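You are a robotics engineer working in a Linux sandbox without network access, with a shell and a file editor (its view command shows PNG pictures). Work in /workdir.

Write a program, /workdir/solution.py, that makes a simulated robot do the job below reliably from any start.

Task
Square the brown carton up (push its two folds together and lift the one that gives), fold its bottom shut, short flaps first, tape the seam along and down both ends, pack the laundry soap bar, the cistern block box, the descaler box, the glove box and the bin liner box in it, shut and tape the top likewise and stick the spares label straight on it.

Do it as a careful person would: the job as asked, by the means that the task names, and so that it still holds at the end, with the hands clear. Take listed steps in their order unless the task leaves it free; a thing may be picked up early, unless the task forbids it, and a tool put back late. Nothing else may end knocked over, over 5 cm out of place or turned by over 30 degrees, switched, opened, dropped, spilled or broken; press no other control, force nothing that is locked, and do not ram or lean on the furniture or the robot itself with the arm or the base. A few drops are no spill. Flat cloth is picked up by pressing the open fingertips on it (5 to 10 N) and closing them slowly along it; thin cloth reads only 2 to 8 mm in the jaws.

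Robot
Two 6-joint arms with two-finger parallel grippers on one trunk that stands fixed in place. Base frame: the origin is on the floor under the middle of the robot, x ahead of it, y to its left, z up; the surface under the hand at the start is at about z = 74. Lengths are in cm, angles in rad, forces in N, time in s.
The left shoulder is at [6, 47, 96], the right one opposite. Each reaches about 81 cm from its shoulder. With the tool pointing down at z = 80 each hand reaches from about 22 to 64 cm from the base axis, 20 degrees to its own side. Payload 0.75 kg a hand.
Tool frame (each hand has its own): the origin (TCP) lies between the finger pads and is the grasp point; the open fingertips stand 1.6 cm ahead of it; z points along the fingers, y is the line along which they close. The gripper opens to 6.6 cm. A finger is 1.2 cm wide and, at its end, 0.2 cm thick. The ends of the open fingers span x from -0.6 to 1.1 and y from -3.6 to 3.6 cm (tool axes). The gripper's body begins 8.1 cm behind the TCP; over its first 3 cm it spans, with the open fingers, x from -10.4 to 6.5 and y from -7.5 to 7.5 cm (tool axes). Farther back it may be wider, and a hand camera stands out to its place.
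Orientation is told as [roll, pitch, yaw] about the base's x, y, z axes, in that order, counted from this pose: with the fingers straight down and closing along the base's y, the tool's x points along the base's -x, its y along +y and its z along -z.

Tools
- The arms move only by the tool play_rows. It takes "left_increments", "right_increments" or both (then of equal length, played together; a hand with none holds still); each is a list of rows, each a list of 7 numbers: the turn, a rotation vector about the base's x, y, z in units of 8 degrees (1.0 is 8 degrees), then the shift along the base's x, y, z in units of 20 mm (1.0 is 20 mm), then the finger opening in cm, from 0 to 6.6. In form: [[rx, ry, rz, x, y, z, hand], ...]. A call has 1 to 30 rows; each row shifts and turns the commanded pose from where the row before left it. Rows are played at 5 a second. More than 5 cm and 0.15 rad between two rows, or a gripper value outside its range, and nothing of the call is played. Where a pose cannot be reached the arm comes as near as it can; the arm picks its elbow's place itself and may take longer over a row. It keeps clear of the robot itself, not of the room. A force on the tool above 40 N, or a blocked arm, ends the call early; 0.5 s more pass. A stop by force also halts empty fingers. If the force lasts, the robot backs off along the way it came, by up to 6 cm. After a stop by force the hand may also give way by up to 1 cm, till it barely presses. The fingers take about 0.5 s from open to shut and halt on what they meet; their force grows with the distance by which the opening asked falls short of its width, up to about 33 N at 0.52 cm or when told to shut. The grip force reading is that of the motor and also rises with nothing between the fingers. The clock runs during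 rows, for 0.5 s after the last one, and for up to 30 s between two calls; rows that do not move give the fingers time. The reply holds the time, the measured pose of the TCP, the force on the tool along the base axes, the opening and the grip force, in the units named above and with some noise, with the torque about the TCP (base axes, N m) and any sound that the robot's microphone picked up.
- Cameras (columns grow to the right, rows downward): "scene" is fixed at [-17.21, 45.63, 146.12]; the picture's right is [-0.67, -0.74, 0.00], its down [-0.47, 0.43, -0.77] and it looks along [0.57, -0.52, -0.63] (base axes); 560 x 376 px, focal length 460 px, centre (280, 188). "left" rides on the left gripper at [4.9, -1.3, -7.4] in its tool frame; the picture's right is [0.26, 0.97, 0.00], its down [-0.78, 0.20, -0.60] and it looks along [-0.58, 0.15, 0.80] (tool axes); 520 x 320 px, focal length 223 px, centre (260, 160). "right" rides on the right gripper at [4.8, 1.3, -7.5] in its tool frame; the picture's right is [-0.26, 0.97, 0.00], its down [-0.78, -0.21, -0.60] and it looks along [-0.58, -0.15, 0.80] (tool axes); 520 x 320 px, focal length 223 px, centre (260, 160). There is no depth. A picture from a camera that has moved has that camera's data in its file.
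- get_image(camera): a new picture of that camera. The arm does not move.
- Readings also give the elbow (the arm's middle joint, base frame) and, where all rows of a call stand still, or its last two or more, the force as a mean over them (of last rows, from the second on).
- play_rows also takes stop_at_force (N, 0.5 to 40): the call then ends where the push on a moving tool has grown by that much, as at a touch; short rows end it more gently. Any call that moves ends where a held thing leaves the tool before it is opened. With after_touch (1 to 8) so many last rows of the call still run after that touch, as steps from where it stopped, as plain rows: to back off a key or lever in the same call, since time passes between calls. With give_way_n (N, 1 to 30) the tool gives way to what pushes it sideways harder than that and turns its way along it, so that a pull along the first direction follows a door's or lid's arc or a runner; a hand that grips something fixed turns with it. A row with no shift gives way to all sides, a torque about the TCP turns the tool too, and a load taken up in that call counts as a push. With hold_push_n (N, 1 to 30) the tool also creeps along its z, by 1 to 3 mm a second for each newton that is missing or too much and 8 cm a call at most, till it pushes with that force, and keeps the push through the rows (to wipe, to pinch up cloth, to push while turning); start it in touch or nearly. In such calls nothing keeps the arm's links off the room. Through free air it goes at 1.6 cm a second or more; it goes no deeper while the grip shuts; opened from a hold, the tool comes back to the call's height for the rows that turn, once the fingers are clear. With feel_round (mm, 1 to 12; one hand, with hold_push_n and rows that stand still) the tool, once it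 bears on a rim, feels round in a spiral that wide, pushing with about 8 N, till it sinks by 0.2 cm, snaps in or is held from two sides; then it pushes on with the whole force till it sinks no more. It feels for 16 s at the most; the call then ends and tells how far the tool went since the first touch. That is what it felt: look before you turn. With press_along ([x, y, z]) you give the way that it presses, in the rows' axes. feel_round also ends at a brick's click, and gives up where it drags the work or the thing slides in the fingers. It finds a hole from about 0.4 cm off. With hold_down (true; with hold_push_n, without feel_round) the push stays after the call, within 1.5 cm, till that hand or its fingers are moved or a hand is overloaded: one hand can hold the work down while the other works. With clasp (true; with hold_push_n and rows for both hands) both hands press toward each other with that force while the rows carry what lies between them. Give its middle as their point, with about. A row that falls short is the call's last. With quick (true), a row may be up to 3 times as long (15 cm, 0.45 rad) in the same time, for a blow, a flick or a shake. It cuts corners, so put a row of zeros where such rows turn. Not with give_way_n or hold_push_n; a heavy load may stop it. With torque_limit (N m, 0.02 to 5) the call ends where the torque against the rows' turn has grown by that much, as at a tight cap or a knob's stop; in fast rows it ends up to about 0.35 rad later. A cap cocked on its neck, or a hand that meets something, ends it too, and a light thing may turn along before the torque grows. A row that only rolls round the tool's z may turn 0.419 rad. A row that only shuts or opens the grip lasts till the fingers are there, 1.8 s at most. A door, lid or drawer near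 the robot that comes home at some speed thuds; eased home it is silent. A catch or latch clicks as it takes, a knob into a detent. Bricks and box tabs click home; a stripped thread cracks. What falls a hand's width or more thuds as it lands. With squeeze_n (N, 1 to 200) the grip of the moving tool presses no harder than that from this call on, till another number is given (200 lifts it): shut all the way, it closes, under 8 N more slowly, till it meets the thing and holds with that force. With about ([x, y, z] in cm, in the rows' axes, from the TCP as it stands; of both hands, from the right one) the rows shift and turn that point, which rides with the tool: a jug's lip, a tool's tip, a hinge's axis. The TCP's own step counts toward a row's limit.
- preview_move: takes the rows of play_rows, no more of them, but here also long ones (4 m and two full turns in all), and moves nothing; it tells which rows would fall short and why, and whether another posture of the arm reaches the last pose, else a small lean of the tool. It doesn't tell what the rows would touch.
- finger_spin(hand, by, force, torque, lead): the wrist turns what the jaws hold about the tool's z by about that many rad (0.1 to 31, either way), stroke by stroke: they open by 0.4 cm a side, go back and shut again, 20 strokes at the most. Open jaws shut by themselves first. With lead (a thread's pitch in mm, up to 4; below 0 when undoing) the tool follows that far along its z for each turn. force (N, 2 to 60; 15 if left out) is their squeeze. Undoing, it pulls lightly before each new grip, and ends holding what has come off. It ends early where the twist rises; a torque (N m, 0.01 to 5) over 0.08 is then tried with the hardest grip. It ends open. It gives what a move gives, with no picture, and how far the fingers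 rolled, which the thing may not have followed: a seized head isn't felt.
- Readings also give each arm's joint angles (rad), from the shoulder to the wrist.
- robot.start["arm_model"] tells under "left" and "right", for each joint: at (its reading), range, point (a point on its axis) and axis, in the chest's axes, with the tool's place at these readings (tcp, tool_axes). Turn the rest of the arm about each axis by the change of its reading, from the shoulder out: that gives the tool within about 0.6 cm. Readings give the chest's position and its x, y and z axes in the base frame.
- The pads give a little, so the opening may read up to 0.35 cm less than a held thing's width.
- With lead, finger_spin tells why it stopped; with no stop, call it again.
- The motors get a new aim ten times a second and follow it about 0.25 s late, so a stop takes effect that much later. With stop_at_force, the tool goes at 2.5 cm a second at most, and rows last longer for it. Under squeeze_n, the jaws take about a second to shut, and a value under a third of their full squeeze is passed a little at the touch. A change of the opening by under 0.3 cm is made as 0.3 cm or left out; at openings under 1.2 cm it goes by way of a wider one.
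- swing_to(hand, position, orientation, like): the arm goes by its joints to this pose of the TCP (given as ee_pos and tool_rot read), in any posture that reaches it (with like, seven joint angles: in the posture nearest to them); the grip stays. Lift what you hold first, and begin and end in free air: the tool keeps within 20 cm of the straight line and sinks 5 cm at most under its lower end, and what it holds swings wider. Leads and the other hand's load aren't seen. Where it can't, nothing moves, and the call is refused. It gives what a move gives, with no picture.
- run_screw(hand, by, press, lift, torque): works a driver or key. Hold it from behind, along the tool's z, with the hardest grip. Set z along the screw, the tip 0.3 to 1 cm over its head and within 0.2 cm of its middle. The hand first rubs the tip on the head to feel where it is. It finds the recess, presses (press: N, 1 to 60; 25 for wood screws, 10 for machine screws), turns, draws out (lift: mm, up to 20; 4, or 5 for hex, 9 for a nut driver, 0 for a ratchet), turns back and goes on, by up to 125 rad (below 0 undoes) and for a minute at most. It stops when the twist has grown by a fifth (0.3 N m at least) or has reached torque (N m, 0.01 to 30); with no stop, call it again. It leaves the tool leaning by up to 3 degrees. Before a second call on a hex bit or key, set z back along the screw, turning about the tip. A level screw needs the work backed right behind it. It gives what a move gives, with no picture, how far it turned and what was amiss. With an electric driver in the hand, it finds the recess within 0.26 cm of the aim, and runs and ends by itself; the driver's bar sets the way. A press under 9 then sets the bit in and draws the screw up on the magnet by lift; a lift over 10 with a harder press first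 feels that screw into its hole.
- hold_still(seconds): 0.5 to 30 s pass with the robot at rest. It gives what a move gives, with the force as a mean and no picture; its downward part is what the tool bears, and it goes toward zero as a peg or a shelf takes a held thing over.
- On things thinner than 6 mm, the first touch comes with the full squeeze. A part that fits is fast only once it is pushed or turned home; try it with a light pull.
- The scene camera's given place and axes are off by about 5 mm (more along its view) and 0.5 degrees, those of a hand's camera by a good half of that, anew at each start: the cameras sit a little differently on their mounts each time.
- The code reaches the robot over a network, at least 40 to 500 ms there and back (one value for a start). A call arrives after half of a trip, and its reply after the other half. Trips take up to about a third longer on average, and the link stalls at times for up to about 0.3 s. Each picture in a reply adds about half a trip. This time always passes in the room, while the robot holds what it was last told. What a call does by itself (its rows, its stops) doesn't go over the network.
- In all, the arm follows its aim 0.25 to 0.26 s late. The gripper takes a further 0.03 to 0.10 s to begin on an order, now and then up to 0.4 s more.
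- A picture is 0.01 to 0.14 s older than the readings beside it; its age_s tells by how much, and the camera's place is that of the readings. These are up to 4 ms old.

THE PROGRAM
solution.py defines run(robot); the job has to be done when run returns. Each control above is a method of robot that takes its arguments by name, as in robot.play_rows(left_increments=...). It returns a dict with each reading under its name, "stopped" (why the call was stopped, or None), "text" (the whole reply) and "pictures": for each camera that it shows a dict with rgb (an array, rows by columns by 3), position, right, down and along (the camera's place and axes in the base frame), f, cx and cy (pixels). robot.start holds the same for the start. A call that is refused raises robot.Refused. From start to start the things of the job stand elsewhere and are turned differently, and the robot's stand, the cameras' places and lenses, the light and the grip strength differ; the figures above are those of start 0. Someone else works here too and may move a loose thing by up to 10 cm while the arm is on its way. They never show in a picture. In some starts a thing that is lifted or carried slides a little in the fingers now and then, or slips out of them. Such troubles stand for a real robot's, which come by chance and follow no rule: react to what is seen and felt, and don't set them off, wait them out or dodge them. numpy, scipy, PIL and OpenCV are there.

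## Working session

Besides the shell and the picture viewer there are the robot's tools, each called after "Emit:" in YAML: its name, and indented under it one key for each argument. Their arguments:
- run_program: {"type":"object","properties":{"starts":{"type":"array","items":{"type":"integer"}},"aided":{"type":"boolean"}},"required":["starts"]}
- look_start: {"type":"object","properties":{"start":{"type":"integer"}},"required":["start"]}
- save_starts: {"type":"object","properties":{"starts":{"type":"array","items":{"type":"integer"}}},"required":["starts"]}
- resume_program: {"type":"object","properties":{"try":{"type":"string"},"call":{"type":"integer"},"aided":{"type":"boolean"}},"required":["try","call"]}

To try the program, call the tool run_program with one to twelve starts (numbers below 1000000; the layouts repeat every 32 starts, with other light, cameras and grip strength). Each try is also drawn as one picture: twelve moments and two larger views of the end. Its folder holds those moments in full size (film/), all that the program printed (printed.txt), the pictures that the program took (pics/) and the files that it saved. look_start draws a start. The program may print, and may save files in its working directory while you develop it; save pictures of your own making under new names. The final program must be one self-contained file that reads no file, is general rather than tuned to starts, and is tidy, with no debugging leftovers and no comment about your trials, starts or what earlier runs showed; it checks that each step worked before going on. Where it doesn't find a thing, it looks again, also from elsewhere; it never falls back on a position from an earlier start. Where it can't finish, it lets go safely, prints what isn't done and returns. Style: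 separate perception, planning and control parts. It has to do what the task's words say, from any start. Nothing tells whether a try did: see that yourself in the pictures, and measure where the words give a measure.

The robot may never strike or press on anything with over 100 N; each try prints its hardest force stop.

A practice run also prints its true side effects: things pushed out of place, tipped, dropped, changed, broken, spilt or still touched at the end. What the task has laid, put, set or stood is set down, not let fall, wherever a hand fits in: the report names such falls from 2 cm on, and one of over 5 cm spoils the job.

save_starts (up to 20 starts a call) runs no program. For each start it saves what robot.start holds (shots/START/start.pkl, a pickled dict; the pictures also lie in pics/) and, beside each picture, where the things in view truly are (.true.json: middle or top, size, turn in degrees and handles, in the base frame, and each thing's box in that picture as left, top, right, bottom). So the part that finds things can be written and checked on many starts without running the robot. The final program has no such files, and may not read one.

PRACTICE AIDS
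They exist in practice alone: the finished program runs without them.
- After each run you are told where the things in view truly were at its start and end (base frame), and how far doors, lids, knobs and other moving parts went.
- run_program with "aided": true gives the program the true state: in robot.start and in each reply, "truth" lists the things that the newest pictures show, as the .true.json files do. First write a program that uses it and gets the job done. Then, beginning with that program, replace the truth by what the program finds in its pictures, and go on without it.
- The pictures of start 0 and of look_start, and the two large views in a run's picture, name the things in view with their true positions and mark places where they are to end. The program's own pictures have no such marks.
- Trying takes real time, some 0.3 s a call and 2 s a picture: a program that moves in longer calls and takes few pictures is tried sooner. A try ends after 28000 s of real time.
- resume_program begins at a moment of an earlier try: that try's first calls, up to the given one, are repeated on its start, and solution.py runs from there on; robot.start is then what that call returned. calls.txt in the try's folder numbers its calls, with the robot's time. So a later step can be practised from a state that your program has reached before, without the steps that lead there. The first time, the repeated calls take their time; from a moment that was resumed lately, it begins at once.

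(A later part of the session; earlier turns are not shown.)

```bash
cd /workdir; cat src/f_job.py
```

```text
# ======================================================================
# The job
# ======================================================================

# Tape that is being stuck down is heard to rip off the roll, once in about 2.5 cm.
LEAST_RIPS = {"far end": 2, "far half": 3, "near half": 4, "corner": 0, "near end": 1}


class Job:
    """The steps of the job, each made of looking, planning, moving and checking."""

    def __init__(self, robot):
        self.world = World()
        self.body = Body(robot, self.world)
        self.eyes, self.arm = Eyes(self.body, self.world), self.body.arm
        self.reserved, self.places, self.gun_held = [], {}, GUN_IN_TOOL
        self.put_back = {}

    def steps(self):
        return [("look the table over", self.look_over),
                ("square the carton up", self.square_up),
                ("stand it on end", self.stand_up),
                *self.shutting("bottom", 140, 78),
                ("tip it over", self.tip_over),
                ("set it upright", self.set_upright),
                *((f"pack the {name}", partial(self.pack, name)) for name in ITEMS),
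                *self.shutting("top", 130, 66),
                ("stick the label on", self.stick_label),
                ("see that the label is straight", self.inspect),
                ("leave the tape gun as it lay", self.turn_gun_back)]

    def look_over(self):
        self.eyes.survey()
        self.places = carton_places(self.world)
        self.reserved = [gun_way(self.world.things[GUN]), work_way(*self.places.values())]
        self.places[GUN] = self.world.things[GUN]

    def approach(self, name, hand, reach, onward=lambda frame: []):
        """Put the open fingers round a thing, looking at it before and after the last stretch: it may be moved meanwhile.

        reach(frame) is that stretch, onward(frame) the path that is to follow.
        """
        for _ in range(5):
            self.body.travel(hand, reach(self.world.things[name]) + onward(self.world.things[name]))
            if found := self.eyes.glance(name, hand):
                self.world.things[name], path = found, reach(found)
                if self.body.follow({hand: path}, stop_at_force=16) and self.eyes.glance(name, hand):
                    return found
                self.body.move(hand, path[0])
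            self.eyes.find(name, hand)
        raise Failure(f"the fingers do not get round the {name}")

    def release(self, hand, opening):
        self.body.grip(hand, opening, squeeze_n=200)
        self.arm[hand].bear()
        self.put_back.pop(hand, None)

    # The small boxes

    def pick(self, name, grips):
        """Lift a small box by the easiest of some grips; gives that grip."""
        hand = ITEMS[name].hand
        arm = self.arm[hand]

        def grip_for(block):
            return plan_grip(self.world, name, block, grips)[0]
        item = self.approach(name, hand, lambda block: item_reach(block, *grip_for(block)))
        if np.abs(self.body.grip(hand, 0, squeeze_n=14) - item.size[1:]).min() > 0.5:
            raise Setback(f"the {name} is not between the fingers")
        arm.bear(arm.at.into(item.surface()))
        self.put_back[hand] = partial(self.set_down, name, item, grip_for(item))
        self.body.nudge(hand, 7 * Z)
        return grip_for(item)

    def set_down(self, name, spot, grip):
        hand, path = ITEMS[name].hand, [shifted(pose, 0.1 * Z, 0) for pose in item_reach(spot, *grip)]
        self.body.travel(hand, descent(path[-1], 7), [name])
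        self.body.move(hand, path[-1])
        self.release(hand, OPEN)
        self.world.things[name] = spot
        self.body.move(hand, path[0]._replace(grip=OPEN))

    def park(self, name, ways=(), depth=0):
        """Set a small box aside, off some ways and so that it can be gripped for packing."""
        hand = ITEMS[name].hand
        grip, way, _ = plan_grip(self.world, name, self.world.things[name], ANY_GRIP)
        for other in way.blocked_by(self.world) if depth < 1 else ():
            self.park(other, [way, *ways], depth + 1)
        self.body.rest(OTHER[hand])
        grip = self.pick(name, ANY_GRIP)
        self.set_down(name, plan_parking(self.world, name, grip, [*ways, *self.reserved]), grip)
        self.world.things[name] = self.eyes.glance(name, hand) or self.eyes.find(name, hand)

    def make_room(self, *ways):
        """Take the small boxes off some ways; True if any was on them."""
        blocking = [(name, way) for way in ways for name in way.blocked_by(self.world)]
        for name, way in blocking:
            if name in way.blocked_by(self.world):
                self.park(name, ways)
        return bool(blocking)

    def put_in(self, name):
        hand = ITEMS[name].hand
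        self.eyes.watch()
        self.shift_carton(self.places["packing"])
        paths = packing_paths(footing(self.world.things[CARTON]), name)
        self.body.rest(OTHER[hand])
        if plan_grip(self.world, name, self.eyes.find(name, hand), packing_grips(name))[2] > 0.4:
            self.park(name)
        self.pick(name, packing_grips(name))
        self.body.travel(hand, sum(paths.values(), []), [name])
        self.body.follow({hand: paths["in"] + paths["down"]})
        self.release(hand, paths["out"][0].grip)
        self.body.follow({hand: paths["out"]})

    def pack(self, name):
        if not self.eyes.sees_packed(name):
            self.put_in(name)
            if not self.eyes.sees_packed(name):
                raise Setback(f"the {name} is not in the carton")
        del self.world.things[name]

    # Erecting and moving the carton

    def slide_flat(self, goal):
        """One stroke of the fingertips on the flat carton."""
        paths = sliding_paths(self.world.things[FLAT], goal)
        for hand in reversed(paths):
            self.body.travel(hand, descent(paths[hand][0], 6) + paths[hand])
            self.body.move(hand, paths[hand][0], free=True)
            self.body.feel(hand, TABLE)
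        self.body.follow({hand: dragged(path, self.arm[hand].want.p[2]) for hand, path in paths.items()}, hold_push_n=8)
        self.body.follow({hand: descent(self.arm[hand].want, 6)[::-1] for hand in paths})

    def place_flat(self):
        """Make room to open the carton, sliding it if need be; gives the plan for opening it."""
        goal = None
        for _ in range(12):
            flat = self.eyes.find_flat()
            option, way, cost = plan_squaring(self.world, self.places["bottom"])
            if cost >= FEASIBLE and (goal is None or alike(flat, goal, 3, 5)):
                goal, slide, _ = plan_sliding(self.world, self.places["bottom"])
            if self.make_room(way if cost < FEASIBLE else slide, *self.reserved):
                continue
            if cost < FEASIBLE:
                return option
            self.slide_flat(goal)
        raise Failure("there is no room to open the carton")

    def square_up(self):
        bed, skew = self.place_flat()
        keys = squaring_keys(self.world.things[FLAT], bed, skew)
        for hand in HANDS[::-1]:
            self.body.travel(hand, sweep(partial(fold_pose, hand), sum(keys.values(), [])))
        self.work_folds(keys["reach"], free=True)
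        self.work_folds(keys["lower"])
        for hand in HANDS:
            self.body.feel_table(hand)
        self.work_folds(keys["ready"])
        self.prise(keys["meet"], keys["prise"])
        self.work_folds(keys["catch"], step=0.25)
        if self.work_folds(keys["bend"]) < fold_distance(keys["bend"][-1]):
            raise Setback("the carton has slipped from between the hands")
        self.body.wait(3)
        self.work_folds(keys["lay"])
        self.work_folds(keys["leave"])
        del self.world.things[FLAT]
        self.eyes.watch(lying_tube(bed))

    def work_folds(self, keys, step=0.8, **options):
        """Take both hands through some keys; gives the distance between their fingertips."""
        self.body.follow(sweep_both(fold_pose, keys, step), **options)
        return np.linalg.norm(self.arm["left"].lowest_tip - self.arm["right"].lowest_tip)

    def prise(self, meet, lift):
        """Push the folds together and lift the right one. It gives only if both are pushed at the height of their creases."""
        before = self.work_folds(meet)
        for _ in range(4):
            if max(abs(arm.give[2]) for arm in self.arm.values()) < 0.1:
                break
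            for arm in self.arm.values():
                arm.learn_height()
            self.work_folds(meet[::-1])
            before = self.work_folds(meet)
        if not 0.35 < before - self.work_folds(lift) < 1.4:
            self.work_folds([key._replace(squeeze=min(key.squeeze, 3)) for key in (meet + lift)[::-1]])
            raise Setback("the carton does not open")

    def pinch(self, reach, onward, needed=True):
        self.body.travel("right", reach + onward)
        self.body.follow({"right": reach}, free=True)
        if not 0.1 < self.body.grip("right", 0) < 0.8 and needed:
            raise Setback("the carton's flap is not between the fingers")

    def carry(self, path, goal):
        """Pinch the carton by a long flap and take it along a path. If it slips out, it lands on the old side or the new one."""
        before, ready = self.world.things[CARTON], shifted(path[0], Z - 6 * path[0].R[:, 2], OPEN)
        self.pinch([ready] + line(ready, path[0]._replace(grip=OPEN)), path)
        with suppress(Setback):
            self.body.follow({"right": path})
        self.body.grip("right", 3)
        self.body.nudge("right", np.clip(104 - self.arm["right"].at.p[2], 2, 8) * Z)
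        if self.eyes.watch(goal, before).R[2] @ goal.R[2] < 0.5:
            raise Setback("the carton has slipped out of the fingers")

    def stand_up(self):
        tube, goal = self.world.things[CARTON], self.places["bottom"]
        self.carry(standing_way(footing(tube, -HALF_WIDTH * tube.across), goal), upturned(goal))

    def shift_carton(self, goal, slack=1.8):
        for _ in range(3):
            carton = self.world.things[CARTON]
            if alike(footing(carton), goal, slack, 2.2 * slack) or carton.flaps[2] > UPRIGHT:
                return
            self.carry(dragging(carton, goal), Carton((*goal.p[:2], carton.p[2]), goal.R, carton.skirt, carton.flaps, carton.shear))

    def tip_over(self):
        before = self.world.things[CARTON]
        rest = upright(41, before.p[1], TABLE, before.yaw)
        keys = tipping_keys(before.rim, rest)
        for hand in HANDS:
            self.body.travel(hand, sweep(partial(clasp_pose, hand), sum(keys.values(), [])))
        for stage in keys:
            self.body.follow(sweep_both(clasp_pose, keys[stage]), free=stage == "reach")
        if self.eyes.watch(on_end(rest), before).R[2, 2] > 0.5:
            raise Setback("the carton has slipped from between the hands")

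    def set_upright(self):
        goal = self.places["packing"]
        self.carry(righting(footing(self.world.things[CARTON]), goal), on_bottom(goal))

    # Shutting and taping

    def shutting(self, side, bend, lean):
        return [(f"fold the near {side} flap", partial(self.fold_short_flap, side, -1, bend)),
                (f"fold the far {side} flap", partial(self.fold_short_flap, side, 1, bend)),
                (f"fold and tape the long {side} flaps", partial(self.shut_and_tape, side, lean)),
                ("lay the tape gun down", self.return_gun)]

    def shut_and_tape(self, side, lean):
        self.shift_carton(self.places[side])
        self.shut_long_flaps()
        step_aside = [long_flap_path(self.world.things[CARTON], "left", "aside")]
        self.attempt(partial(self.tape_seam, lean, step_aside), ["right"])
        self.body.rest("left")

    def fold_short_flap(self, side, end, bend):
        """A flap that has been bent before need not be pinched: the fingers push it on."""
        self.shift_carton(self.places[side], 1.8 if end < 0 else 4)
        carton, flap = self.world.things[CARTON], int(end > 0)
        paths = short_flap_paths(carton, end, bend)
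        self.pinch(paths["reach"], paths["over"] + paths["back"], needed=not carton.flaps[flap])
        carton.flaps[flap] = UPRIGHT
        self.body.follow({"right": paths["over"]})
        self.body.wait(6)
        if carton.rim.into(self.arm["right"].lowest_tip)[2] > 0:
            raise Setback("a short flap does not fold")
        self.body.follow({"right": paths["back"]})
        carton.flaps[flap] = 65
        self.eyes.watch()

    def shut_long_flaps(self):
        """Fold the left flap while the right hand keeps the short ones down, then the right; the left hand holds both."""
        def path(hand, *stages):
            return long_flap_path(self.world.things[CARTON], hand, *stages)
        carton = self.world.things[CARTON]
        wedging = wedge_paths(carton) if carton.flaps[2] < UPRIGHT else {}
        if wedging:
            self.body.travel("right", wedging["reach"] + wedging["in"])
            self.body.follow({"right": wedging["reach"]}, free=True)
        self.body.travel("left", path("left", "draw", "crease", "hold", "both", "aside"))
        if wedging:
            self.body.follow({"right": wedging["in"]})
        self.body.follow({"left": path("left", "draw")})
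        if wedging:
            self.body.follow({"right": wedging["out"]})
        self.body.follow({"left": path("left", "crease")})
        self.body.wait(4)
        self.body.follow({"left": path("left", "hold")})
        self.world.things[CARTON].flaps[[0, 1, 3]] = 90
        self.eyes.watch(hands=["right"])
        self.body.travel("right", path("right", "draw", "crease", "hold"))
        self.body.follow({"right": path("right", "draw", "crease")})
        self.body.wait(4)
        self.body.follow({"right": path("right", "hold")})
        self.body.follow({"left": path("left", "both")})
        self.body.nudge("right", 6 * Z - 4 * Y)
        self.world.things[CARTON].flaps[:] = 90
        self.eyes.watch(hands=["right"])

    def move_gun(self, path_of, squeeze=200):
        """Grip the gun and follow a path, which depends on where it lies; gives where it lay."""
        gun = self.approach(GUN, "right", lambda gun: advance(path_of(gun)[0]._replace(grip=5)), path_of)
        if abs(self.body.grip("right", 0, squeeze_n=squeeze) - 2.1) > 0.4:
            raise Setback("the tape gun is not between the fingers")
        self.body.follow({"right": path_of(gun)})
        return gun

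    def leave_gun(self, lying):
        self.release("right", 5)
        self.world.things[GUN] = lying
        self.body.nudge("right", 8 * Z)

    def fetch_gun(self, home):
        gun = self.move_gun(lambda gun: plan_fetching(self.world, gun, home)[0], 12)
        arm, down = self.arm["right"], plan_fetching(self.world, gun, home)[1]
        arm.bear(arm.at.into(arm.at.p + span((-6, -6, -27), (6, 6, -9)).surface()), GUN_WEIGHT)
        self.body.travel("right", down, [GUN])
        self.body.follow({"right": down})
        self.leave_gun(home)

    def settle_gun(self, turn_for):
        """See to it that the gun lies at its place, and turn it there by turn_for(gun)."""
        home = self.places[GUN]
        if not alike(self.eyes.find(GUN, "right"), home, 5, 45):
            self.fetch_gun(home)
            self.eyes.watch(hands=["right"])
            if not alike(self.eyes.find(GUN, "right"), home, 5, 45):
                raise Setback("the tape gun does not lie at its place")
        if turn_for(self.world.things[GUN]):
            gun = self.move_gun(lambda gun: gun_turning(gun, turn_for(gun)))
            self.leave_gun(gun_turned(gun, turn_for(gun)))

    def turn_gun_back(self):
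        def turn_for(gun):
            angle = wrap(self.places[GUN].yaw - gun.yaw)
            return angle * (abs(angle) > 20)
        self.settle_gun(turn_for)
        self.body.rest("right")

    def take_gun(self):
        def raising(gun):
            if gun_turn(gun):
                raise Setback("the tape gun does not lie as it did")
            return gun_raising(gun, GUN_IN_TOOL)
        self.settle_gun(gun_turn)
        gun, arm = self.move_gun(raising), self.arm["right"]
        arm.bear(GUN_IN_TOOL.out(GUN_BODY), GUN_WEIGHT)
        self.gun_held, self.put_back["right"] = GUN_IN_TOOL, partial(self.lower_gun, gun)
        self.body.nudge("right", 8 * Z)
        self.put_back["right"] = partial(self.lay_gun, gun, arm.q)
        self.body.drive("right", gun_swing(), 0)

    def check_gun(self):
        """See that the gun is still in the hand, and whether it has slid there."""
        arm = self.arm["right"]
        if abs(arm.opening - 2.2) > 0.5:
            raise Setback("the tape gun has slipped out of the fingers")
        views, steps = [self.eyes.view(camera) for camera in ("right", "scene")], (4, 0.5, 0.5, 3)[:3 + (arm.opening > 2.26)]
        self.gun_held = find_held(gun_shape, arm.at, GUN_IN_TOOL, views, 0.5, steps) or self.gun_held
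        arm.bear(self.gun_held.out(GUN_BODY), GUN_WEIGHT, self.gun_held.out(ROLLER))

    def return_gun(self):
        if "right" in self.put_back:
            self.put_back["right"]()
        self.eyes.watch()

    def lay_gun(self, home, over_home):
        outside, taping = gun_swing()
        self.body.travel("right", [Pose(*forward("right", taping)[:2], 0)], [GUN])
        self.body.drive("right", [taping, outside, over_home], 0)
        self.put_back["right"] = partial(self.lower_gun, home)
        self.lower_gun(home)

    def lower_gun(self, home):
        self.check_gun()
        down = gun_lowering(home, self.gun_held, self.arm["right"].q)
        self.body.move("right", down[0], free=True)
        self.body.follow({"right": down})
        self.leave_gun(home)

    def tape_seam(self, lean, step_aside):
        """Lay a strip; halfway, the holding hand takes the path that is left in `step_aside`.

        A strip with a gap is laid anew, with the roller a little to one side where the gap was.
        """
        self.take_gun()
        self.check_gun()
        rim, misses = self.world.things[CARTON].rim, dict.fromkeys(LEAST_RIPS, 0)
        self.body.travel("right", taping_path(rim, GUN_IN_TOOL, sum(taping_keys(rim, lean, {}).values(), [])), [GUN])
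        while max(misses.values()) < 5:
            self.check_gun()
            if not alike(self.gun_held, GUN_IN_TOOL, 3, 13):
                raise Setback("the tape gun has slid in the fingers")
            keys = taping_keys(rim, lean, {stage: (0, -0.8, 0.8)[n % 3] for stage, n in misses.items()})
            for stage, stroke in keys.items():
                if stage in ("far half", "near end"):
                    self.check_gun()
                if stage == "near half" and step_aside:
                    self.body.follow({"left": step_aside.pop()})
                if self.roll(rim, stroke) < LEAST_RIPS.get(stage, -1):
                    break
            else:
                self.body.nudge("left", 7 * Z + 3 * Y)
                return
            caught = np.linalg.norm(self.arm["right"].give) > 3
            self.roll(rim, taping_return(keys, stage))
            if caught:
                raise Setback("the roller has caught on the carton")
            misses[stage] += 1
        raise Failure("the tape does not stick")

    def roll(self, rim, keys):
        """Take the gun through some keys; gives the number of rips heard, or -1 if the tape snapped before its end.

        The holding hand takes up the roller's push on an end wall.
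        """
        stroke, hold, along = taping_path(rim, self.gun_held, keys), self.arm["left"].want, rim.R[:, 0]
        paths, pushes = {"right": stroke}, [pose.push @ along for pose in stroke]
        if np.abs(pushes).max() > 2:
            paths["left"] = [hold._replace(push=hold.push - push * along - abs(push) * Z) for push in np.clip(pushes, -3, 3)]
        self.body.heard = ""
        self.body.follow(paths, free=abs(keys[-1].along) > 14)
        return -1 if "snap" in self.body.heard and keys[-1].height > -3 else self.body.heard.split("snap")[0].count("rip")

    # The label

    def stick_label(self):
        goal = label_place(self.world.things[CARTON].rim)
        if LABEL in self.world.things:
            self.lay_label(goal)
        for hand, path in (("left", label_paths(goal)["hold"]), ("right", rubbing_paths(goal)["rub"])):
            if np.linalg.norm(self.arm[hand].at.p - path[0].p) > 8:
                self.body.travel(hand, descent(path[0], 6) + path)
            self.body.follow({hand: path})
        self.body.nudge("left", 6 * Z)

    def lay_label(self, goal):
        """Peel the label off its feeder and tack it down."""
        arm = self.arm["left"]
        self.body.rest("right")
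        self.eyes.find(LABEL, "left")
        label = self.approach(LABEL, "left", lambda at: label_paths(at)["reach"], lambda at: label_paths(at)["peel"])
        self.body.grip("left", 0)
        self.body.follow({"left": label_paths(label)["peel"]})
        laying, rubbing = label_paths(goal), rubbing_paths(goal)
        arm.bear(span((-4, -5, 0), (4, 5, 12)).surface())
        self.body.travel("left", descent(laying["lay"][0], 4) + laying["lay"] + laying["leave"], [LABEL])
        self.body.move("left", laying["lay"][0])
        views = self.eyes.tour("right", overhead_poses("right", goal.out((2, -6, 5))), 2) + [self.eyes.view("scene")]
        seen = find_held(band_shape, arm.at, LABEL_IN_TOOL, views, 0.3)
        if not seen:
            raise Setback("the label is not in the fingers")
        if not alike(seen, LABEL_IN_TOOL, 1.5, 6):
            laying = {stage: regripped(path, LABEL_IN_TOOL, seen) for stage, path in laying.items()}
        arm.bear()
        del self.world.things[LABEL]
        self.body.travel("right", sum(rubbing.values(), []))
        self.body.follow({"left": laying["lay"]})
        self.body.follow({"right": rubbing["tack"]})
        self.body.grip("left", 1.5)
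        self.body.follow({"left": laying["leave"]})

    def inspect(self):
        rim = self.eyes.watch().rim
        self.body.rest("left")
        views = self.eyes.tour("right", overhead_poses("right", rim.p), 2)
        self.body.rest("right")
        label = find_label(views + [self.eyes.view("scene")], WALL + 0.45, CARD)
        if not label or not alike(label, rim, HALF_WIDTH - LABEL_WIDTH / 2 + 1, 8):
            raise Failure("the label does not lie straight on the carton")

    # Setbacks

    def attempt(self, step, hands=HANDS):
        for _ in range(3):
            try:
                return step()
            except Setback as setback:
                print(f"Trying again: {setback}.")
                self.let_go(hands)
                if CARTON in self.world.things:
                    self.eyes.watch(hands=hands)
        step()

    def let_go(self, hands=HANDS):
        """Put down what the hands hold and take them clear."""
        for hand in hands:
            arm = self.arm[hand]
            if hand in self.put_back and self.body.grip(hand, 0) > 1:
                self.put_back[hand]()
            self.release(hand, min(OPEN, arm.opening + 2))
            self.body.nudge(hand, 5 * Z - 3 * arm.want.R[:, 2])
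        for hand in hands:
            self.body.rest(hand)


def run(robot):
    job = Job(robot)
    steps = job.steps()
    try:
        while steps:
            job.attempt(steps[0][1])
            steps.pop(0)
    except (Failure, robot.Refused) as failure:
        print(f"Given up: {failure}. Not done: {'; '.join(name for name, _ in steps)}.")
        with suppress(Failure, robot.Refused):
            job.let_go()
    else:
        print("The carton is packed, taped and labelled.")
```

```bash
cd /workdir; cat src/e_control.py
```

```text
# ======================================================================
# Control
# ======================================================================

class Arm:
    """One arm: where it is meant to be, where it is read to be, and what it was told.

    The joints trail their aim by their friction and sag under their weight, so the
    aim is put ahead of the wanted pose by as much.
    """

    def __init__(self, hand, reading, calibration):
        self.hand, self.calibration = hand, calibration
        self.bear()
        self.slack, self.push = np.zeros(6), np.zeros(3)
        self.read(reading)
        self.grip = self.opening if reading[hand + "_grip_force"] < 3 else 0.0
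        self.restart()
        self.aim = self.aim_for(self.q)

    def bear(self, load=None, weight=0.0, contact=np.zeros(3)):
        """Note what the hand holds: its points and the one that it pushes with, in the tool's frame, and its weight."""
        self.load, self.weight, self.contact = load, weight, contact

    def read(self, reading):
        self.opening, self.force = reading[self.hand + "_opening"], vec(*reading[self.hand + "_contact_force"])
        R = Rotation.from_euler("xyz", reading[self.hand + "_tool_rot"]).as_matrix() @ DOWN
        self.read_pose = Frame(reading[self.hand + "_ee_pos"], R)
        self.q_read = np.delete(reading[self.hand + "_joint angles"], 2)
        self.at = self.calibration.on_arm(self.hand, self.q_read, self.read_pose)

    @property
    def want(self):
        return Pose(*forward(self.hand, self.q)[:2], self.grip, self.push)

    @property
    def give(self):
        """How far something holds the tool off its wanted place."""
        return self.at.p - self.want.p

    @property
    def lowest_tip(self):
        return min(self.at.out([(0, side * self.opening / 2, TIP) for side in (1, -1)]), key=lambda p: p[2])

    def aim_for(self, q):
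        p, R, points, axes = forward(self.hand, q)
        sag = GRAVITY_SAG * np.cross(axes, p - points)[:, 2]
        torque = np.cross(axes, p + R @ self.contact - points) @ self.push
        if self.weight:
            torque += np.cross(axes, p + R @ self.load.mean(0) - points)[:, 2] * self.weight
        ahead = FRICTION_LAG * self.slack + sag + torque / STIFFNESS
        p, R = forward(self.hand, q + ahead - self.calibration.offset[self.hand])[:2]
        return Frame(p - self.calibration.foot[self.hand], R)

    def row_to(self, q, grip, push=np.zeros(3)):
        self.push = push
        self.slack = np.clip(self.slack + (q - self.q) / np.radians(0.1), -1, 1)
        aim = self.aim_for(q)
        turn, shift = to_rotvec(aim.R @ self.aim.R.T), aim.p - self.aim.p
        part = 1 / max(1, np.linalg.norm(turn) / 0.148, np.linalg.norm(shift) / 4.9)
        self.aim = Frame(self.aim.p + part * shift, from_rotvec(part * turn) @ self.aim.R)
        self.q, self.grip = q, float(np.clip(grip, 0, OPEN))
        return [*(np.degrees(part * turn) / 8).tolist(), *(part * shift / 2).tolist(), self.grip]

    def learn_offset(self):
        """In free air, what is left of the error is an error in the recorded aim."""
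        twist = to_rotvec(self.at.R @ self.want.R.T)
        gain = 1.0 if np.linalg.norm(self.give) > 0.4 else 0.6
        self.aim = Frame(self.aim.p + gain * self.give, from_rotvec(gain * twist) @ self.aim.R)

    def learn_height(self):
        self.aim = Frame(self.aim.p + 0.8 * self.give * Z, self.aim.R)

    def restart(self):
        """Take the place where the arm has stopped as the wanted one."""
        q = self.q_read + self.calibration.offset[self.hand]
        self.q, self.aim = (track(self.hand, [self.at], q) or [q])[0], self.read_pose


class Body:
    """Both arms, moved along paths of poses."""

    def __init__(self, robot, world):
        self.robot, self.world, self.calibration = robot, world, Calibration()
        self.arm = {hand: Arm(hand, robot.start, self.calibration) for hand in HANDS}
        self.reply, self.heard = robot.start, ""

    def adopt(self, calibration):
        self.calibration = calibration
        for arm in self.arm.values():
            arm.calibration, aim = calibration, arm.aim
            arm.read(self.reply)
            arm.restart()
            arm.aim = aim

    def picture(self, camera):
        picture = self.robot.get_image(camera=camera)["pictures"][camera]
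        return self.calibration.correct(View(camera, picture, self.arm[camera].q_read if camera in HANDS else None))

    def take(self, reply):
        self.reply = reply
        self.heard += str(reply.get("heard") or "")
        for arm in self.arm.values():
            arm.read(reply)

    def play(self, runs, free=False, **options):
        """Play runs of (joint angles, grip) by hand; True if all of it was played."""
        length = max(len(run) for run in runs.values())
        calls = int(np.ceil(length / 30))
        for part in np.array_split(np.arange(length), calls):
            rows = {hand + "_increments": [self.arm[hand].row_to(*run[min(k, len(run) - 1)]) for k in part]
                    for hand, run in runs.items()}
            self.take(self.robot.play_rows(**rows, **options))
            if self.reply["stopped"] or "out of reach" in self.reply["text"]:
                for hand in HANDS if self.reply["stopped"] else runs:
                    self.arm[hand].restart()
                return False
        for hand in runs:
            if free:
                self.arm[hand].learn_offset()
            elif "hold_push_n" in options:
                self.arm[hand].restart()
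        return True

    def follow(self, paths, **options):
        """Follow a path of poses with each named hand, at the same time."""
        runs, lead_in = {}, {hand: line(self.arm[hand].want, path[0]) for hand, path in paths.items()}
        longest = max(map(len, lead_in.values()))
        for hand, path in paths.items():
            path = lead_in[hand] + lead_in[hand][-1:] * (longest - len(lead_in[hand])) + path[1:]
            joints = track(hand, path, self.arm[hand].q)
            if joints is None:
                raise Setback(f"the {hand} arm cannot follow its path")
            runs[hand] = [(q, pose.grip, pose.push) for q, pose in zip(joints, path)]
        played = self.play(runs, **options)
        if not played and "stop_at_force" not in options:
            raise Setback(f"a move ended early ({self.reply['stopped'] or 'out of reach'})")
        return played

    def move(self, hand, pose, step=1.5, **options):
        return self.follow({hand: line(self.arm[hand].want, pose, step)}, **options)

    def nudge(self, hand, by):
        arm = self.arm[hand]
        path = line(arm.want, shifted(arm.want, by))
        joints = loose_track(hand, [pose.p for pose in path], arm.q)
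        self.play({hand: [(q, pose.grip, pose.push) for q, pose in zip(joints, path)]})
        if self.reply["stopped"]:
            raise Setback(f"a move ended early ({self.reply['stopped']})")

    def grip(self, hand, opening, **options):
        self.play({hand: [(self.arm[hand].q, opening, self.arm[hand].push)] * (8 if options else 3)}, **options)
        return self.arm[hand].opening

    def feel(self, hand, lowest):
        """Lower the fingertips bit by bit until they touch; gives their height."""
        arm, free = self.arm[hand], self.arm[hand].force[2]
        while arm.force[2] < free + 7 and arm.lowest_tip[2] - arm.give[2] > lowest:
            self.nudge(hand, -0.2 * Z)
        return arm.lowest_tip[2]

    def feel_table(self, hand):
        """A fingertip that rests on the table tells the arm's own height best."""
        error = TABLE - self.feel(hand, TABLE - 1.2)
        if abs(error) > 0.6:
            raise Setback(f"the {hand} hand does not feel the table")
        self.calibration.foot[hand] += error * Z
        self.arm[hand].read(self.reply)

    def wait(self, seconds):
        self.take(self.robot.hold_still(seconds=seconds))

    def room(self, hand, grip, ignore):
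        other = self.arm[OTHER[hand]]
        balls = body_balls(other.hand, other.q, other.grip, other.load)
        return Room(hand, self.world.obstacles(ignore), balls, grip, self.arm[hand].load)

    def swing(self, hand, q):
        arm = self.arm[hand]
        aim = arm.aim_for(q)
        try:
            self.take(self.robot.swing_to(hand=hand, position=aim.p.tolist(), like=np.insert(q, 2, 0).tolist(),
                                          orientation=Rotation.from_matrix(aim.R @ DOWN).as_euler("xyz").tolist()))
        except self.robot.Refused:
            return False
        if self.reply["stopped"]:
            arm.restart()
            raise Setback(f"a swing ended early ({self.reply['stopped']})")
        arm.q, arm.aim = q, aim
        return True

    def drive(self, hand, stops, grip):
        """Go through joint-space stops. Rows cannot tell how a straight wrist is to bend, so a swing takes it past."""
        run = [q for a, b in zip([self.arm[hand].q, *stops], stops) for q in joint_steps(hand, a, b)]
        while run:
            first, past = straight_stretch(run)
            if first and not self.play({hand: [(q, grip) for q in run[:first]]}):
                return False
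            if first == len(run):
                break
            landed = next((k for k in range(past, len(run))[:7:2] if self.swing(hand, run[k])), None)
            if landed is None or landed == len(run) - 1:
                return self.play({hand: [(q, grip) for q in run[landed or first:]]})
            run = run[landed:]
        return True

    def travel(self, hand, path, ignore=()):
        """Go through free air to the beginning of a path, in a posture fit for all of it."""
        arm, grip = self.arm[hand], path[0].grip
        room = self.room(hand, grip, ignore)
        for _ in range(3):
            goals = sorted(entries(hand, path), key=lambda q: np.abs(q - arm.q).sum() + 3 * (q[4] * arm.q[4] < 0))
            route = next(filter(None, (room.route(arm.q, goal) for goal in goals if room.clearance(goal) > 0)), None)
            if route is None:
                raise Failure(f"the {hand} arm finds no way to where it has to go")
            if self.drive(hand, route[1:], grip) and np.linalg.norm(arm.give) < 3:
                arm.learn_offset()
                if np.abs(arm.q_read - arm.q).max() < 0.5:
                    return
            if self.reply["stopped"]:
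                break
            arm.restart()
        raise Setback(f"the {hand} arm is held up on its way")

    def rest(self, hand):
        self.travel(hand, [Pose(vec(30, 0, 104) + 46 * SIDE[hand], DOWN, OPEN)])

    def can_reach(self, hand, pose):
        return any(self.room(hand, pose.grip, ()).clearance(q) > 2 for q in postures(hand, pose))


class Eyes:
    """Takes the cameras to where they see a thing, and keeps the world up to date."""

    FINDERS = {FLAT: find_flat, GUN: find_gun, LABEL: find_label, **{name: partial(find_item, name) for name in ITEMS}}
    SHIFTS = (0 * X, 4 * X + 2 * Z, 5 * Z - 3 * X)

    def __init__(self, body, world):
        self.body, self.world, self.white = body, world, {}

    def view(self, camera):
        view = self.body.picture(camera)
        return view.balance(self.white[camera]) if self.white else view

    def tour(self, hand, poses, most=None):
        """Views from those of the poses that the hand can reach."""
        views = []
        for pose in poses:
            if len(views) != most and self.body.can_reach(hand, pose):
                self.body.travel(hand, [pose])
                views.append(self.view(hand))
        return views

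    def look_around(self, shift):
        views = []
        for hand in HANDS:
            self.body.rest(OTHER[hand])
            views += self.tour(hand, [shifted(pose, shift) for pose in survey_poses(hand)])
        self.body.rest("right")
        return views + [self.view("scene")]

    def survey(self):
        """Calibrate the arms and cameras on pictures from all around, and find everything in them."""
        views, missing = [], ["table"]
        for shift in self.SHIFTS:
            views += self.look_around(shift)
            try:
                calibration, spots = calibrate(views)
            except Setback:
                continue
            self.body.adopt(calibration)
            views = [calibration.correct(view) for view in views]
            self.white = {name: table_colour([view for view in views if view.name == name]) for name in (*HANDS, "scene")}
            views = [view.balance(self.white[view.name]) for view in views]
            found = {LEAFLET: find_leaflet(spots), **{name: find(views) for name, find in self.FINDERS.items()}}
            missing = [name for name in found if found[name] is None]
            if not missing:
                self.world.things, self.world.table = {FEEDER: found[LABEL], **found}, find_table(views)
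                return
        raise Failure(f"the {missing[0]} is not to be seen")

    def glance(self, name, hand):
        """Where a thing is, if the hand's camera sees it from here about where it was."""
        return find_near(SHAPES[name], self.world.things[name], [self.view(hand)])

    def look_for(self, name, hand, poses, most=None):
        found = self.FINDERS[name](self.tour(hand, poses, most) + [self.view("scene")])
        if found and self.world.on_table([found.p], -5):
            self.world.things[name] = found
        return self.world.things[name] is found

    def find(self, name, hand):
        """Look down on a thing. If it is not where it was, search the hand's half of the table first."""
        for shift in self.SHIFTS + self.SHIFTS[:2]:
            place = self.world.things[name].p
            if not self.look_for(name, hand, overhead_poses(hand, place + shift), 2):
                self.look_for(name, hand, [shifted(pose, shift) for pose in survey_poses(hand)])
            elif np.linalg.norm(self.world.things[name].p - place) < 11:
                return self.world.things[name]
        raise Failure(f"the {name} is not to be seen")

    def find_flat(self):
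        """Which way round the flat carton lies is hard to tell from a few views, so it is taken to be as before."""
        before = self.world.things[FLAT]
        self.body.rest("left")
        found = self.find(FLAT, "right")
        self.world.things[FLAT] = upright(*found.p, before.yaw + wrap(found.yaw - before.yaw, 180))
        return self.world.things[FLAT]

    def sees_packed(self, name):
        carton = self.world.things[CARTON]
        self.body.rest("left")
        views = self.tour("right", look_in_poses(carton.rim), 1)
        return any(area_inside(carton, ITEMS[name].colour, view) > 10 for view in views)

    def watch(self, guess=None, *others, hands=HANDS):
        """Find the erected carton near where it is expected, or else standing in one of some other ways."""
        guess = self.world.things[CARTON] = guess or self.world.things[CARTON]
        views = []
        for shift in (0 * X, 6 * X - 4 * Z):
            for hand in hands[::-1]:
                views += self.tour(hand, [shifted(pose, shift) for pose in watch_poses(hand, guess.rim.p)], 2)
            views.append(self.view("scene"))
            if found := find_carton([guess, *others], [floor_ignored(view, self.world.near_edge) for view in views]):
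                self.world.things[CARTON] = found
                return found
        raise Failure("the carton does not stand as it should")
```

```bash
cd /workdir; grep -n "^def \|^class \|^[A-Z_]* *[,=]" src/d_plan.py | head -100; sed -n '/^# The tape gun/,/^# The label/p' src/d_plan.py
```

```text
7:def chained(stages):
13:def sliding_paths(flat, goal):
27:def dragged(path, height):
36:def incline(angle, sign=1):
40:def folded_tube(*key):
51:def tube_points(*key):
56:def fold_pose(hand, *key):
69:def fold_distance(key):
73:def squaring_keys(flat, bed, skew):
99:def carry_pose(x, y, z, yaw, roll, pitch, lean, along):
106:def lying_tube(bed):
110:def upturned(place):
114:def on_end(place):
118:def on_bottom(place):
122:def footing(carton, point=(0, 0, 0)):
128:def standing_up(bed, goal, lean):
136:def short_flap_paths(carton, end, most):
157:def wedge_paths(carton):
166:def long_flap_pose(hand, along, radius, angle, slope, sole, grip, down=0.0, push=0.0):
176:def long_flap_keys(hand, begun):
200:def long_flap_path(carton, hand, *stages):
205:def clasp_pose(hand, x, y, z, yaw, roll, gap, squeeze):
212:def tipping_keys(tube, rest):
222:def righting(rest, goal):
231:def dragging(carton, goal):
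244:SLOTS = dict(zip(ITEMS, (Slot(6.0, -4.8, -1.0, 28, 25), Slot(-5.8, -5.5, 1.5, 0, 25), Slot(6.8, 0.5, -1.2, 33, 0),
246:BITE = 1.9
249:def item_reach(item, ahead, tilt, turn):
256:def packing_pose(x, tilt, y, height, lean, grip):
262:def packing_paths(floor, name):
278:ROLLER, NOSE, GUN_WEIGHT = vec(16.2, -3.3, 0), vec(17.2, -3.3, -2.9), 3.5
279:GUN_BODY = np.vstack([block.surface() for block in World.BULK[GUN]])
280:GUN_GRASP = Pose(vec(-1.7, 0, -0.5), tool_axes(rot(Y, -15) @ -Z, X), 0.0)
281:GUN_IN_TOOL = Frame(*GUN_GRASP[:2]).inverse
284:def holding(gun, held, push=np.zeros(3)):
290:def tipped(gun, pitch, back, rise=0.0):
296:def gun_raising(gun, held, pitch=65):
302:def gun_lowering(gun, held, q):
309:def gun_hoisting(gun, along, turn, back):
320:def gun_turned(gun, angle):
325:def gun_turn(gun):
334:def gun_turning(gun, angle):
339:def gun_swing():
349:def roller_pose(held, *key):
357:def taping_keys(rim, lean, aside):
385:def taping_return(keys, stage):
393:def taping_path(rim, held, keys):
401:LABEL_BITE = 1.3
404:def label_place(rim):
409:def label_pose(ahead, height, slope, grip, down):
415:LABEL_IN_TOOL = Frame(*label_pose(0, 9, 25, 0, 0)[:2]).inverse.frame(Frame((-0.3, 0, 7), rot(Y, 48)))
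418:def label_paths(label):
429:def rubbing_pose(x, y, height, down):
435:def rubbing_paths(label):
449:def camera_mount(hand):
455:def gaze(hand, eye, target, spin=0.0):
463:def overhead_poses(hand, target):
470:def look_in_poses(rim):
475:def end_poses(rim, end):
481:def watch_poses(hand, target):
486:def survey_poses(hand):
```

```bash
cd /workdir; sed -n 274,400p src/d_plan.py; cat src/dev.py
```

```text
# ======================================================================
# Planning: the tape gun
# ======================================================================

ROLLER, NOSE, GUN_WEIGHT = vec(16.2, -3.3, 0), vec(17.2, -3.3, -2.9), 3.5
GUN_BODY = np.vstack([block.surface() for block in World.BULK[GUN]])
GUN_GRASP = Pose(vec(-1.7, 0, -0.5), tool_axes(rot(Y, -15) @ -Z, X), 0.0)
GUN_IN_TOOL = Frame(*GUN_GRASP[:2]).inverse


def holding(gun, held, push=np.zeros(3)):
    """The tool's pose that puts the gun, which lies at `held` in the tool's frame, at `gun`."""
    R = gun.R @ held.R.T
    return Pose(gun.p - R @ held.p, R, 0.0, push)


def tipped(gun, pitch, back, rise=0.0):
    """The lying gun tipped up on its nose, which is drawn back."""
    level, R = upright(*gun.p, gun.yaw), rot(Y, pitch)
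    return level.frame(Frame(NOSE + (-back, 0, rise) - R @ NOSE, R @ level.R.T @ gun.R))


def gun_raising(gun, held, pitch=65):
    """From lying to steep, with the nose on the table: a level gun would swivel in the jaws."""
    keys = [(0, 0), (pitch, 12 + np.clip(gun.p[0] - 36, 0, 20))]
    return sweep(lambda *key: holding(tipped(gun, *key), held), keys, 0.8, 0.05)


def gun_lowering(gun, held, q):
    """From hanging over its place, with the joints at q, to lying there: as steep at first as the wrist allows."""
    here = Pose(*forward("right", q)[:2], 0.0)
    paths = [descent(up[-1], 3) + up[-2::-1] for up in (gun_raising(gun, held, pitch) for pitch in (65, 55, 45))]
    return next((path for path in paths if track("right", line(here, path[0]) + path, q)), paths[-1])


def gun_hoisting(gun, along, turn, back):
    """From lying to dangling from fingers that hold it lightly near the end of its handle."""
    def pose_at(*key):
        p = tipped(gun, *key).out(along * X)
        outward = (p - shoulder("right")) * (1, 1, 0)
        lean = np.interp(np.linalg.norm(outward), (33, 58), (0, 40)) * unit(outward) @ gun.R[:, 0]
        R = rot(Z, gun.yaw) @ rot(Y, -lean) @ rot(Z, turn) @ DOWN
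        return Pose(p - 0.3 * R[:, 2], R, 0.0)
    return sweep(pose_at, [(0, 0, 0), (88, back, 0), (88, back, 7)], 1.2)


def gun_turned(gun, angle):
    R = rot(Z, angle) @ gun.R
    return Frame(gun.out(HUB) - R @ HUB, R)


def gun_turn(gun):
    """By how much the lying gun is to be turned about its roll for the wrist to take it in the right posture."""
    def fits(angle):
        path = gun_raising(gun_turned(gun, angle), GUN_IN_TOOL)[::3]
        return any(q[5] > 0 for q in entries("right", path)) and ease("right", path) > 0.04
    least = next(filter(fits, sorted(range(-180, 180, 2), key=abs)), 0)
    return least + 5 * np.sign(least)


def gun_turning(gun, angle):
    grasp = Pose(vec(-3, 0, 0.5), DOWN, 0.0)
    return sweep(lambda a: gun_turned(gun, a).pose(grasp), [(0,), (angle,)], 0.5, 0.05)


def gun_swing():
    """Joint angles by which the hanging gun goes round the outside to the taping posture."""
    poses = [tool_axes(rot(Z, a) @ X, -Z) for a in (-100, 60)]
    return [next(q for q in postures("right", Pose(vec(34, -42, 113) + HAND_LENGTH * R[:, 2], R, 0)) if q[3] < 0)
            for R in poses]


Roll = namedtuple("Roll", "along height lean push_along push_up cant aside twist", defaults=(0,) * 5)


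def roller_pose(held, *key):
    """Carton frame: the gun with its roller at a place by the seam, its handle leaning toward the robot."""
    k = Roll(*key)
    R = rot(Z, k.twist) @ rot(Y, 90 - k.lean) @ rot(X, 90)
    gun = Frame(vec(k.along, k.aside, k.height) - R @ ROLLER, R)
    return holding(gun, slid(held, 0, roll=k.cant), vec(k.push_along, 0, k.push_up))


def taping_keys(rim, lean, aside):
    """By stages: up the far end wall, along the seam toward the robot, and down the near end wall at `lean`.

    A push on an end wall cants the gun between the jaws before it bears, so the hand turns ahead by as much.
    The roller clears each corner unloaded, because it would climb back over the edge under the push.
    The gun is twisted a little against the carton where the arm would else be stretched or its wrist straight.
    """
    end, top = 13.5, 1.6
    cant, low = (np.interp(lean, (66, 78), values) for values in ((11, 5), (-4.2, -4.8)))
    stages = {
        "reach": [(16, 4.5, 10), (15.5, -4, 7), (14.5, -4, 7)],
        "far end": [(end, -4, 7), (end, -4, 7, -3, 0, -12, -0.3), (end, -2.5, 7, -3, 1, -12, -0.6),
                    (end, 0.2, 7, -3, 1, -12, -0.8), (end, 0.4, 7, 0, 1, 0, -0.8)],
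        "far half": [(end, 2.5, 7, 0, 3), (11, 3, 4, -1, 2), (10.8, top, 3, -1, -5), (11.7, top, 4, 0, -7),
                     (11.2, top, 3, -1, -8), (6, top, -8, -1, -8), (1, top, -8, -1, -8)],
        "near half": [(-3, top, 8, -1, -9), (-10.4, top, 11, -1, -9)],
        "corner": [(-10.8, top, 25, 0, -2), (-11.5, top, lean, 0, -1), (-14.3, 1.2, lean), (-14.3, -0.8, lean)],
        "near end": [(-end, -0.8, lean, 0, -0.5), (-end, -0.8, lean, 3, -0.5, 0, 0.5),
                     (-end, -1.2, lean, 4.3, -0.5, 0.6 * cant, 0.8), (-end, low, lean, 4.3, -1, cant, 1),
                     (-end, low + 0.3, lean, 0, 0, cant, 0.5)],
        "cut": [(-16.5, -3.5, lean, 0, 0, cant), (-18, 9, lean, 0, 0, cant)]}

    def fitted(key, stage):
        twist = np.interp(key.along, (-11.5, -10.8, 1, 12), (0, max(0, 3 - rim.yaw), 0, min(0, -3 - rim.yaw)))
        return key._replace(aside=key.aside + aside.get(stage, 0), twist=twist)
    return chained({stage: [fitted(Roll(*key), stage) for key in keys] for stage, keys in stages.items()})


def taping_return(keys, stage):
    """From the end of a stage back over the carton to the beginning."""
    last = keys[stage][-1]
    passed = [key for key in (*keys["corner"][2:0:-1], keys["near half"][1], keys["reach"][0]) if key.along > last.along]
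    return [key._replace(height=max(3.5, key.height), twist=1.5 * key.twist, push_along=0, push_up=0, cant=last.cant)
            for key in (last, *passed)]


def taping_path(rim, held, keys):
    return [rim.pose(pose) for pose in sweep(partial(roller_pose, held), keys, 0.4, 0.05)]


# ======================================================================
# Planning: the label
# ======================================================================


# ---- dev ----
import builtins, pickle, time, sys, io, base64, zlib, functools
np.set_printoptions(precision=2,suppress=True,linewidth=200)
_L=open('log.txt','w')
def print(*a): builtins.print(*[round(float(x),2) if isinstance(x,(float,np.floating)) else x for x in a],file=_L,flush=True)
def dbg(*a): print('   .',_spy.n,*a)
_S=open('replies.pkl','wb'); _K=open('states.pkl','wb'); _F=open('fits.pkl','wb')
class _P(pickle.Pickler):
    def persistent_id(s,o):
        if isinstance(o,type) and o.__module__==Frame.__module__: return o.__name__
        if isinstance(o,Spy): return '_spy'
class _U(pickle.Unpickler):
    def persistent_load(s,n): return globals()[n]
def _dumps(o): f=io.BytesIO(); _P(f).dump(o); return zlib.compress(f.getvalue(),1)
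View.__getstate__=lambda v:{**v.__dict__,'known':{},'hsv':None,'rgb':None}
View.__copy__=lambda v:(o:=object.__new__(View),o.__dict__.update(v.__dict__))[0]
class Spy:
    def __init__(s,r):
        global _spy; _spy=s; s.r=r; s.start=r.start; s.Refused=r.Refused; s.T={}; s.n=FROM; s.np=0; s.job=None; s.note(r.start)
    def save(s): pickle.dump((s.n,_dumps((s.job,s.T))),_K); _K.flush()
    def note(s,o):
        s.new={t['name']:dict(t,n=s.n) for t in o.get('truth') or []}; s.T.update(s.new)
        pickle.dump({k:v for k,v in o.items() if k!='pictures'},_S); _S.flush()
    def __getattr__(s,k):
        def f(**kw):
            try: o=getattr(s.r,k)(**kw)
            except s.Refused as e: print('  ! refused',s.n,k,str(e)[:150]); raise
            s.n+=1; s.note(o); s.np+=k=='get_image'
            if k!='get_image':
                e=[l[:200] for l in o['text'].split('\n') if l and not l.startswith(('left_','right_','chest','clock','left joints','right joints','stops so')) and 'squeeze' not in l and set(l.replace(',','').split())-{'heard:','rip','snap'}]
                if e: print('  !',s.n,e)
            return o
        return f
def pic(*cams):
    return [_spy.job.eyes.view(c) for c in cams or ('scene',)]
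def fr(f): return None if f is None else f'({f.p[0]:.1f} {f.p[1]:.1f} {f.yaw:.0f})'
def true_of(name):
    T=_spy.T
    if name in ITEMS and name in T: return upright(*T[name]['centre'],T[name]['yaw'])
    if name==FLAT: t=T['brown carton inside']; R=rot(Z,t['yaw']); return Frame(vec(*t['top'][:2],74)+R@vec(8.5,4.8,0),R)
    if name==GUN and 'red tape gun' in T: g=T['red tape gun']; R=rot(Z,g['yaw'])@rot(X,180*(g['tilt']>170)); return Frame(g['handles'][0]+R@vec(7.25,0,0),R)
    if name==LABEL and 'spares label' in T: t=T['spares label']; return upright(*t['centre'],t['yaw']+90)
def err(name,f):
    t=true_of(name)
    return '' if t is None or f is None else f'e({f.p[0]-t.p[0]:.1f} {f.p[1]-t.p[1]:.1f} {wrap(f.yaw-t.yaw):.0f})'
def hinges():
    return ' '.join(''.join(w[0] for w in n.split()[2:4])+f"{t['now']:.0f}" for n,t in sorted(_spy.T.items(),key=lambda a:a[0].split()[3:]+a[0].split()) if 'now' in t and abs(t['now'])>2.5 and 'right wall' not in n and 'back wall' not in n)
def carton_true():
    g=lambda n:_spy.T.get('brown carton'+n); P=[p for p in ((g(''),g(' back wall')),(g(' left wall'),g(' right wall'))) if None not in p]
    if P: a,b=max(P,key=lambda p:min(p[0]['n'],p[1]['n'])); return (vec(*a['centre'])+b['centre'])/2
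def _wrap(cls,name,before=None,after=None):
    f=getattr(cls,name) if cls else globals()[name]
    @functools.wraps(f)
    def g(*a,**k):
        if before: before(*a,**k)
        o=f(*a,**k)
        if after: after(o,*a,**k)
        return o
    setattr(cls,name,g) if cls else globals().__setitem__(name,g)
def _step(name):
    def before(s,*a,**k): _spy.save(); print(_spy.n,name,*[x[:7] if isinstance(x,str) else x for x in a if isinstance(x,(str,int,float,np.number))])
    _wrap(Job,name,before)
for _n in STEPS:
    if hasattr(Job,_n): _step(_n)
def _rec(kind,*data): pickle.dump((_spy.n,kind,_dumps((data,_spy.T,_spy.job.eyes.white))),_F); _F.flush()
_wrap(Body,'picture',after=lambda v,*a:setattr(v,'k',_spy.np))
def _found(o,s,name,*a,**k):
    t=true_of(name)
    if t is not None and not alike(Frame((*o.p[:2],t.p[2]),o.R),t,.8,3) or VERB or name==FLAT: print('   f',_spy.n,name[:7],fr(o),err(name,o))
_wrap(Eyes,'find',after=_found)
def _finder(name,f):
    def g(views):
        o=f(views); _rec(name,views,o)
        if o is None: print('   none',_spy.n,name,len(views))
        return o
    return g
Eyes.FINDERS={n:_finder(n,f) for n,f in Eyes.FINDERS.items()}
_wrap(Eyes,'survey',after=lambda o,s:print('  ','edge',round(s.world.near_edge,1),*[n[:3]+fr(f)+err(n,f) for n,f in s.world.things.items() if n not in (FEEDER,*ITEMS)]))
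def _carton(o,guess,views):
    _rec('carton',views,o,guess); t=carton_true()
    print('   c',_spy.n,len(views),*(('none',t) if o is None else (fr(footing(o)),f'sh{o.shear:.0f}',o.flaps.round().astype(int),'' if t is None else f'e{(o.p-t).round(1)} y{_spy.T["brown carton"]["yaw"]}')),hinges())
_wrap(None,'find_carton',after=_carton)
def _held(o,shape,tool,held,views,*a):
    _rec('held',views,o,tool,held)
    if o is None or not alike(o,held,1.,8) or VERB: print('   h',_spy.n,o and ((o.p-held.p).round(1),round(np.degrees(to_rotvec(o.R@held.R.T)[1]))))
_wrap(None,'find_held',after=_held)
_wrap(Job,'roll',after=lambda o,s,rim,k:print('   r',_spy.n,k[-1][0],o,'snap'*s.body.heard.count('snap'),rim.into(s.arm['right'].at.out(s.arm['right'].contact)).round(1),true_roller().round(1),np.linalg.norm(s.arm['right'].give).round(1)))
def _near(o,shape,frame,views):
    n=next((k for k,f in SHAPES.items() if f is shape),'?'); _rec('near '+n,views,o,frame); t=true_of(n)
    if o is None or t is not None and not alike(Frame((*o.p[:2],t.p[2]),o.R),t,.7,3) or VERB: print('   g',_spy.n,n[:7],err(n,frame),'->',o and err(n,o))
_wrap(None,'find_near',after=_near)
def _wf(o,s,k,**kw): k[-1].squeeze>=3 and print('   w',_spy.n,f"{k[-1].opening} a{o:.2f} h{_spy.T['brown carton left wall']['now']}",*[f"{a.give[2]:.2f}" for a in s.arm.values()])
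_wrap(Job,'work_folds',after=_wf)
_fl=find_label
def find_label(views,*a):
    o=_fl(views,*a); _rec('stuck',views,o); print('   L',fr(o),err(LABEL,o)); return o
def inside():
    F=upright(*carton_true()[:2],74,wrap(_spy.T['brown carton']['yaw'],180))
    return ' '.join(f"{n[:3]}{F.into(t['centre']).round(1)}{wrap(t['yaw']-F.yaw,180):.0f}"+(f"t{t['tilt']}" if t['tilt'] else '') for n,t in _spy.T.items() if n in ITEMS and np.abs(F.into(t['centre'])[:2]).max()<12)
_wrap(Job,'pack',after=lambda *a:print('   in',inside()))
_wrap(None,'area_inside',after=lambda o,c,col,v:(_rec('inside',[v],c),2<o<15 and print('   none? area',_spy.n,o)))
def _tails(o,s):
    c=s.world.things[CARTON]; V=sum((s.eyes.tour('right',end_poses(c.rim,e),1) for e in (1,-1)),[]); _rec('tails',V,c)
_wrap(Job,'return_gun',after=_tails)
def job(robot):
    r=Spy(robot)
    r.job=N=Job(r)
    if STATE:
        r.job,r.T=_U(io.BytesIO(zlib.decompress(base64.b64decode(STATE)))).load(); O=r.job
        for o,n in ((O,N),(O.body,N.body),(O.eyes,N.eyes),(O.world,N.world),*((O.arm[h],N.arm[h]) for h in HANDS)): o.__dict__={**n.__dict__,**o.__dict__}
    return r.job
def true_rim():
    T=_spy.T; f,b=T['brown carton'],T['brown carton back wall']; return upright(*(vec(*f['centre'])+b['centre'])/2+5.3*Z,wrap(f['yaw'],180))
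def true_roller():
    rim=true_rim(); t=_spy.T['red tape gun']; c,h=vec(*t['centre']),vec(*t['handles'][0]); n=-rim.R[:,1]
    u=rot(n,-np.degrees(np.arctan2(1.8,9.3)))@unit(c-h); n=unit(n-u*(n@u)); return rim.into(Frame(h+7.25*u,np.column_stack([u,np.cross(n,u),n])).out(ROLLER))
def true_gun():
    rim=true_rim(); t=_spy.T['red tape gun']; c,h=vec(*t['centre']),vec(*t['handles'][0]); n=-rim.R[:,1]
    u=rot(n,-np.degrees(np.arctan2(1.8,9.3)))@unit(c-h); n=unit(n-u*(n@u)); return Frame(h+7.25*u,np.column_stack([u,np.cross(n,u),n]))
def gun_state():
    a=_spy.job.arm['right']; g=_spy.T['red tape gun']; h,c=a.at.into(g['handles'][0]),a.at.into(g['centre']); d=c-h
    return f"h{h.round(1)} sw{15-np.degrees(np.arctan2(d[2],d[0])):.0f} pry{np.degrees(np.arcsin(d[1]/np.linalg.norm(d)))+11:.1f} o{a.opening} F{a.force.round()}"
def true_lean():
    g=true_gun(); return np.degrees(np.arcsin(g.R[:,0]@true_rim().R[:,0]))
def pieces(J,rim,keys,step=1.0):
    K=[keys[0]]
    for a,b in zip(keys,keys[1:]): K+=[Roll(*k) for k in np.linspace(a,b,2+int(np.hypot(a[0]-b[0],a[1]-b[1])/step-.01))[1:]]
    hold,along=J.arm['left'].want,rim.R[:,0]
    for a,b in zip(K,K[1:]):
        stroke=taping_path(rim,J.gun_held,[a,b]); P=[np.clip(p.push@along,-3,3)*(abs(b.along)>13) for p in stroke]
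        J.body.heard=''; J.body.follow({'right':stroke,'left':[hold._replace(push=hold.push-p*along-abs(p)*Z) for p in P]})
        print(' ',_spy.n,*vec(b.along,b.aside,b.height,b.push_along,b.push_up,b.cant).round(1),repr(J.body.heard),true_roller().round(1),f'L{true_lean():.0f}',gun_state())
def to_far_end(J,lean):
    J.take_gun(); J.check_gun(); rim=J.world.things[CARTON].rim; K=taping_keys(rim,lean,{})
    J.body.travel("right", taping_path(rim, GUN_IN_TOOL, sum(K.values(), [])), [GUN]); J.check_gun(); J.roll(rim,K['reach']); _spy.save(); print(_spy.n,'saved',J.body.reply['right_grip_force'])
    return rim,K
```

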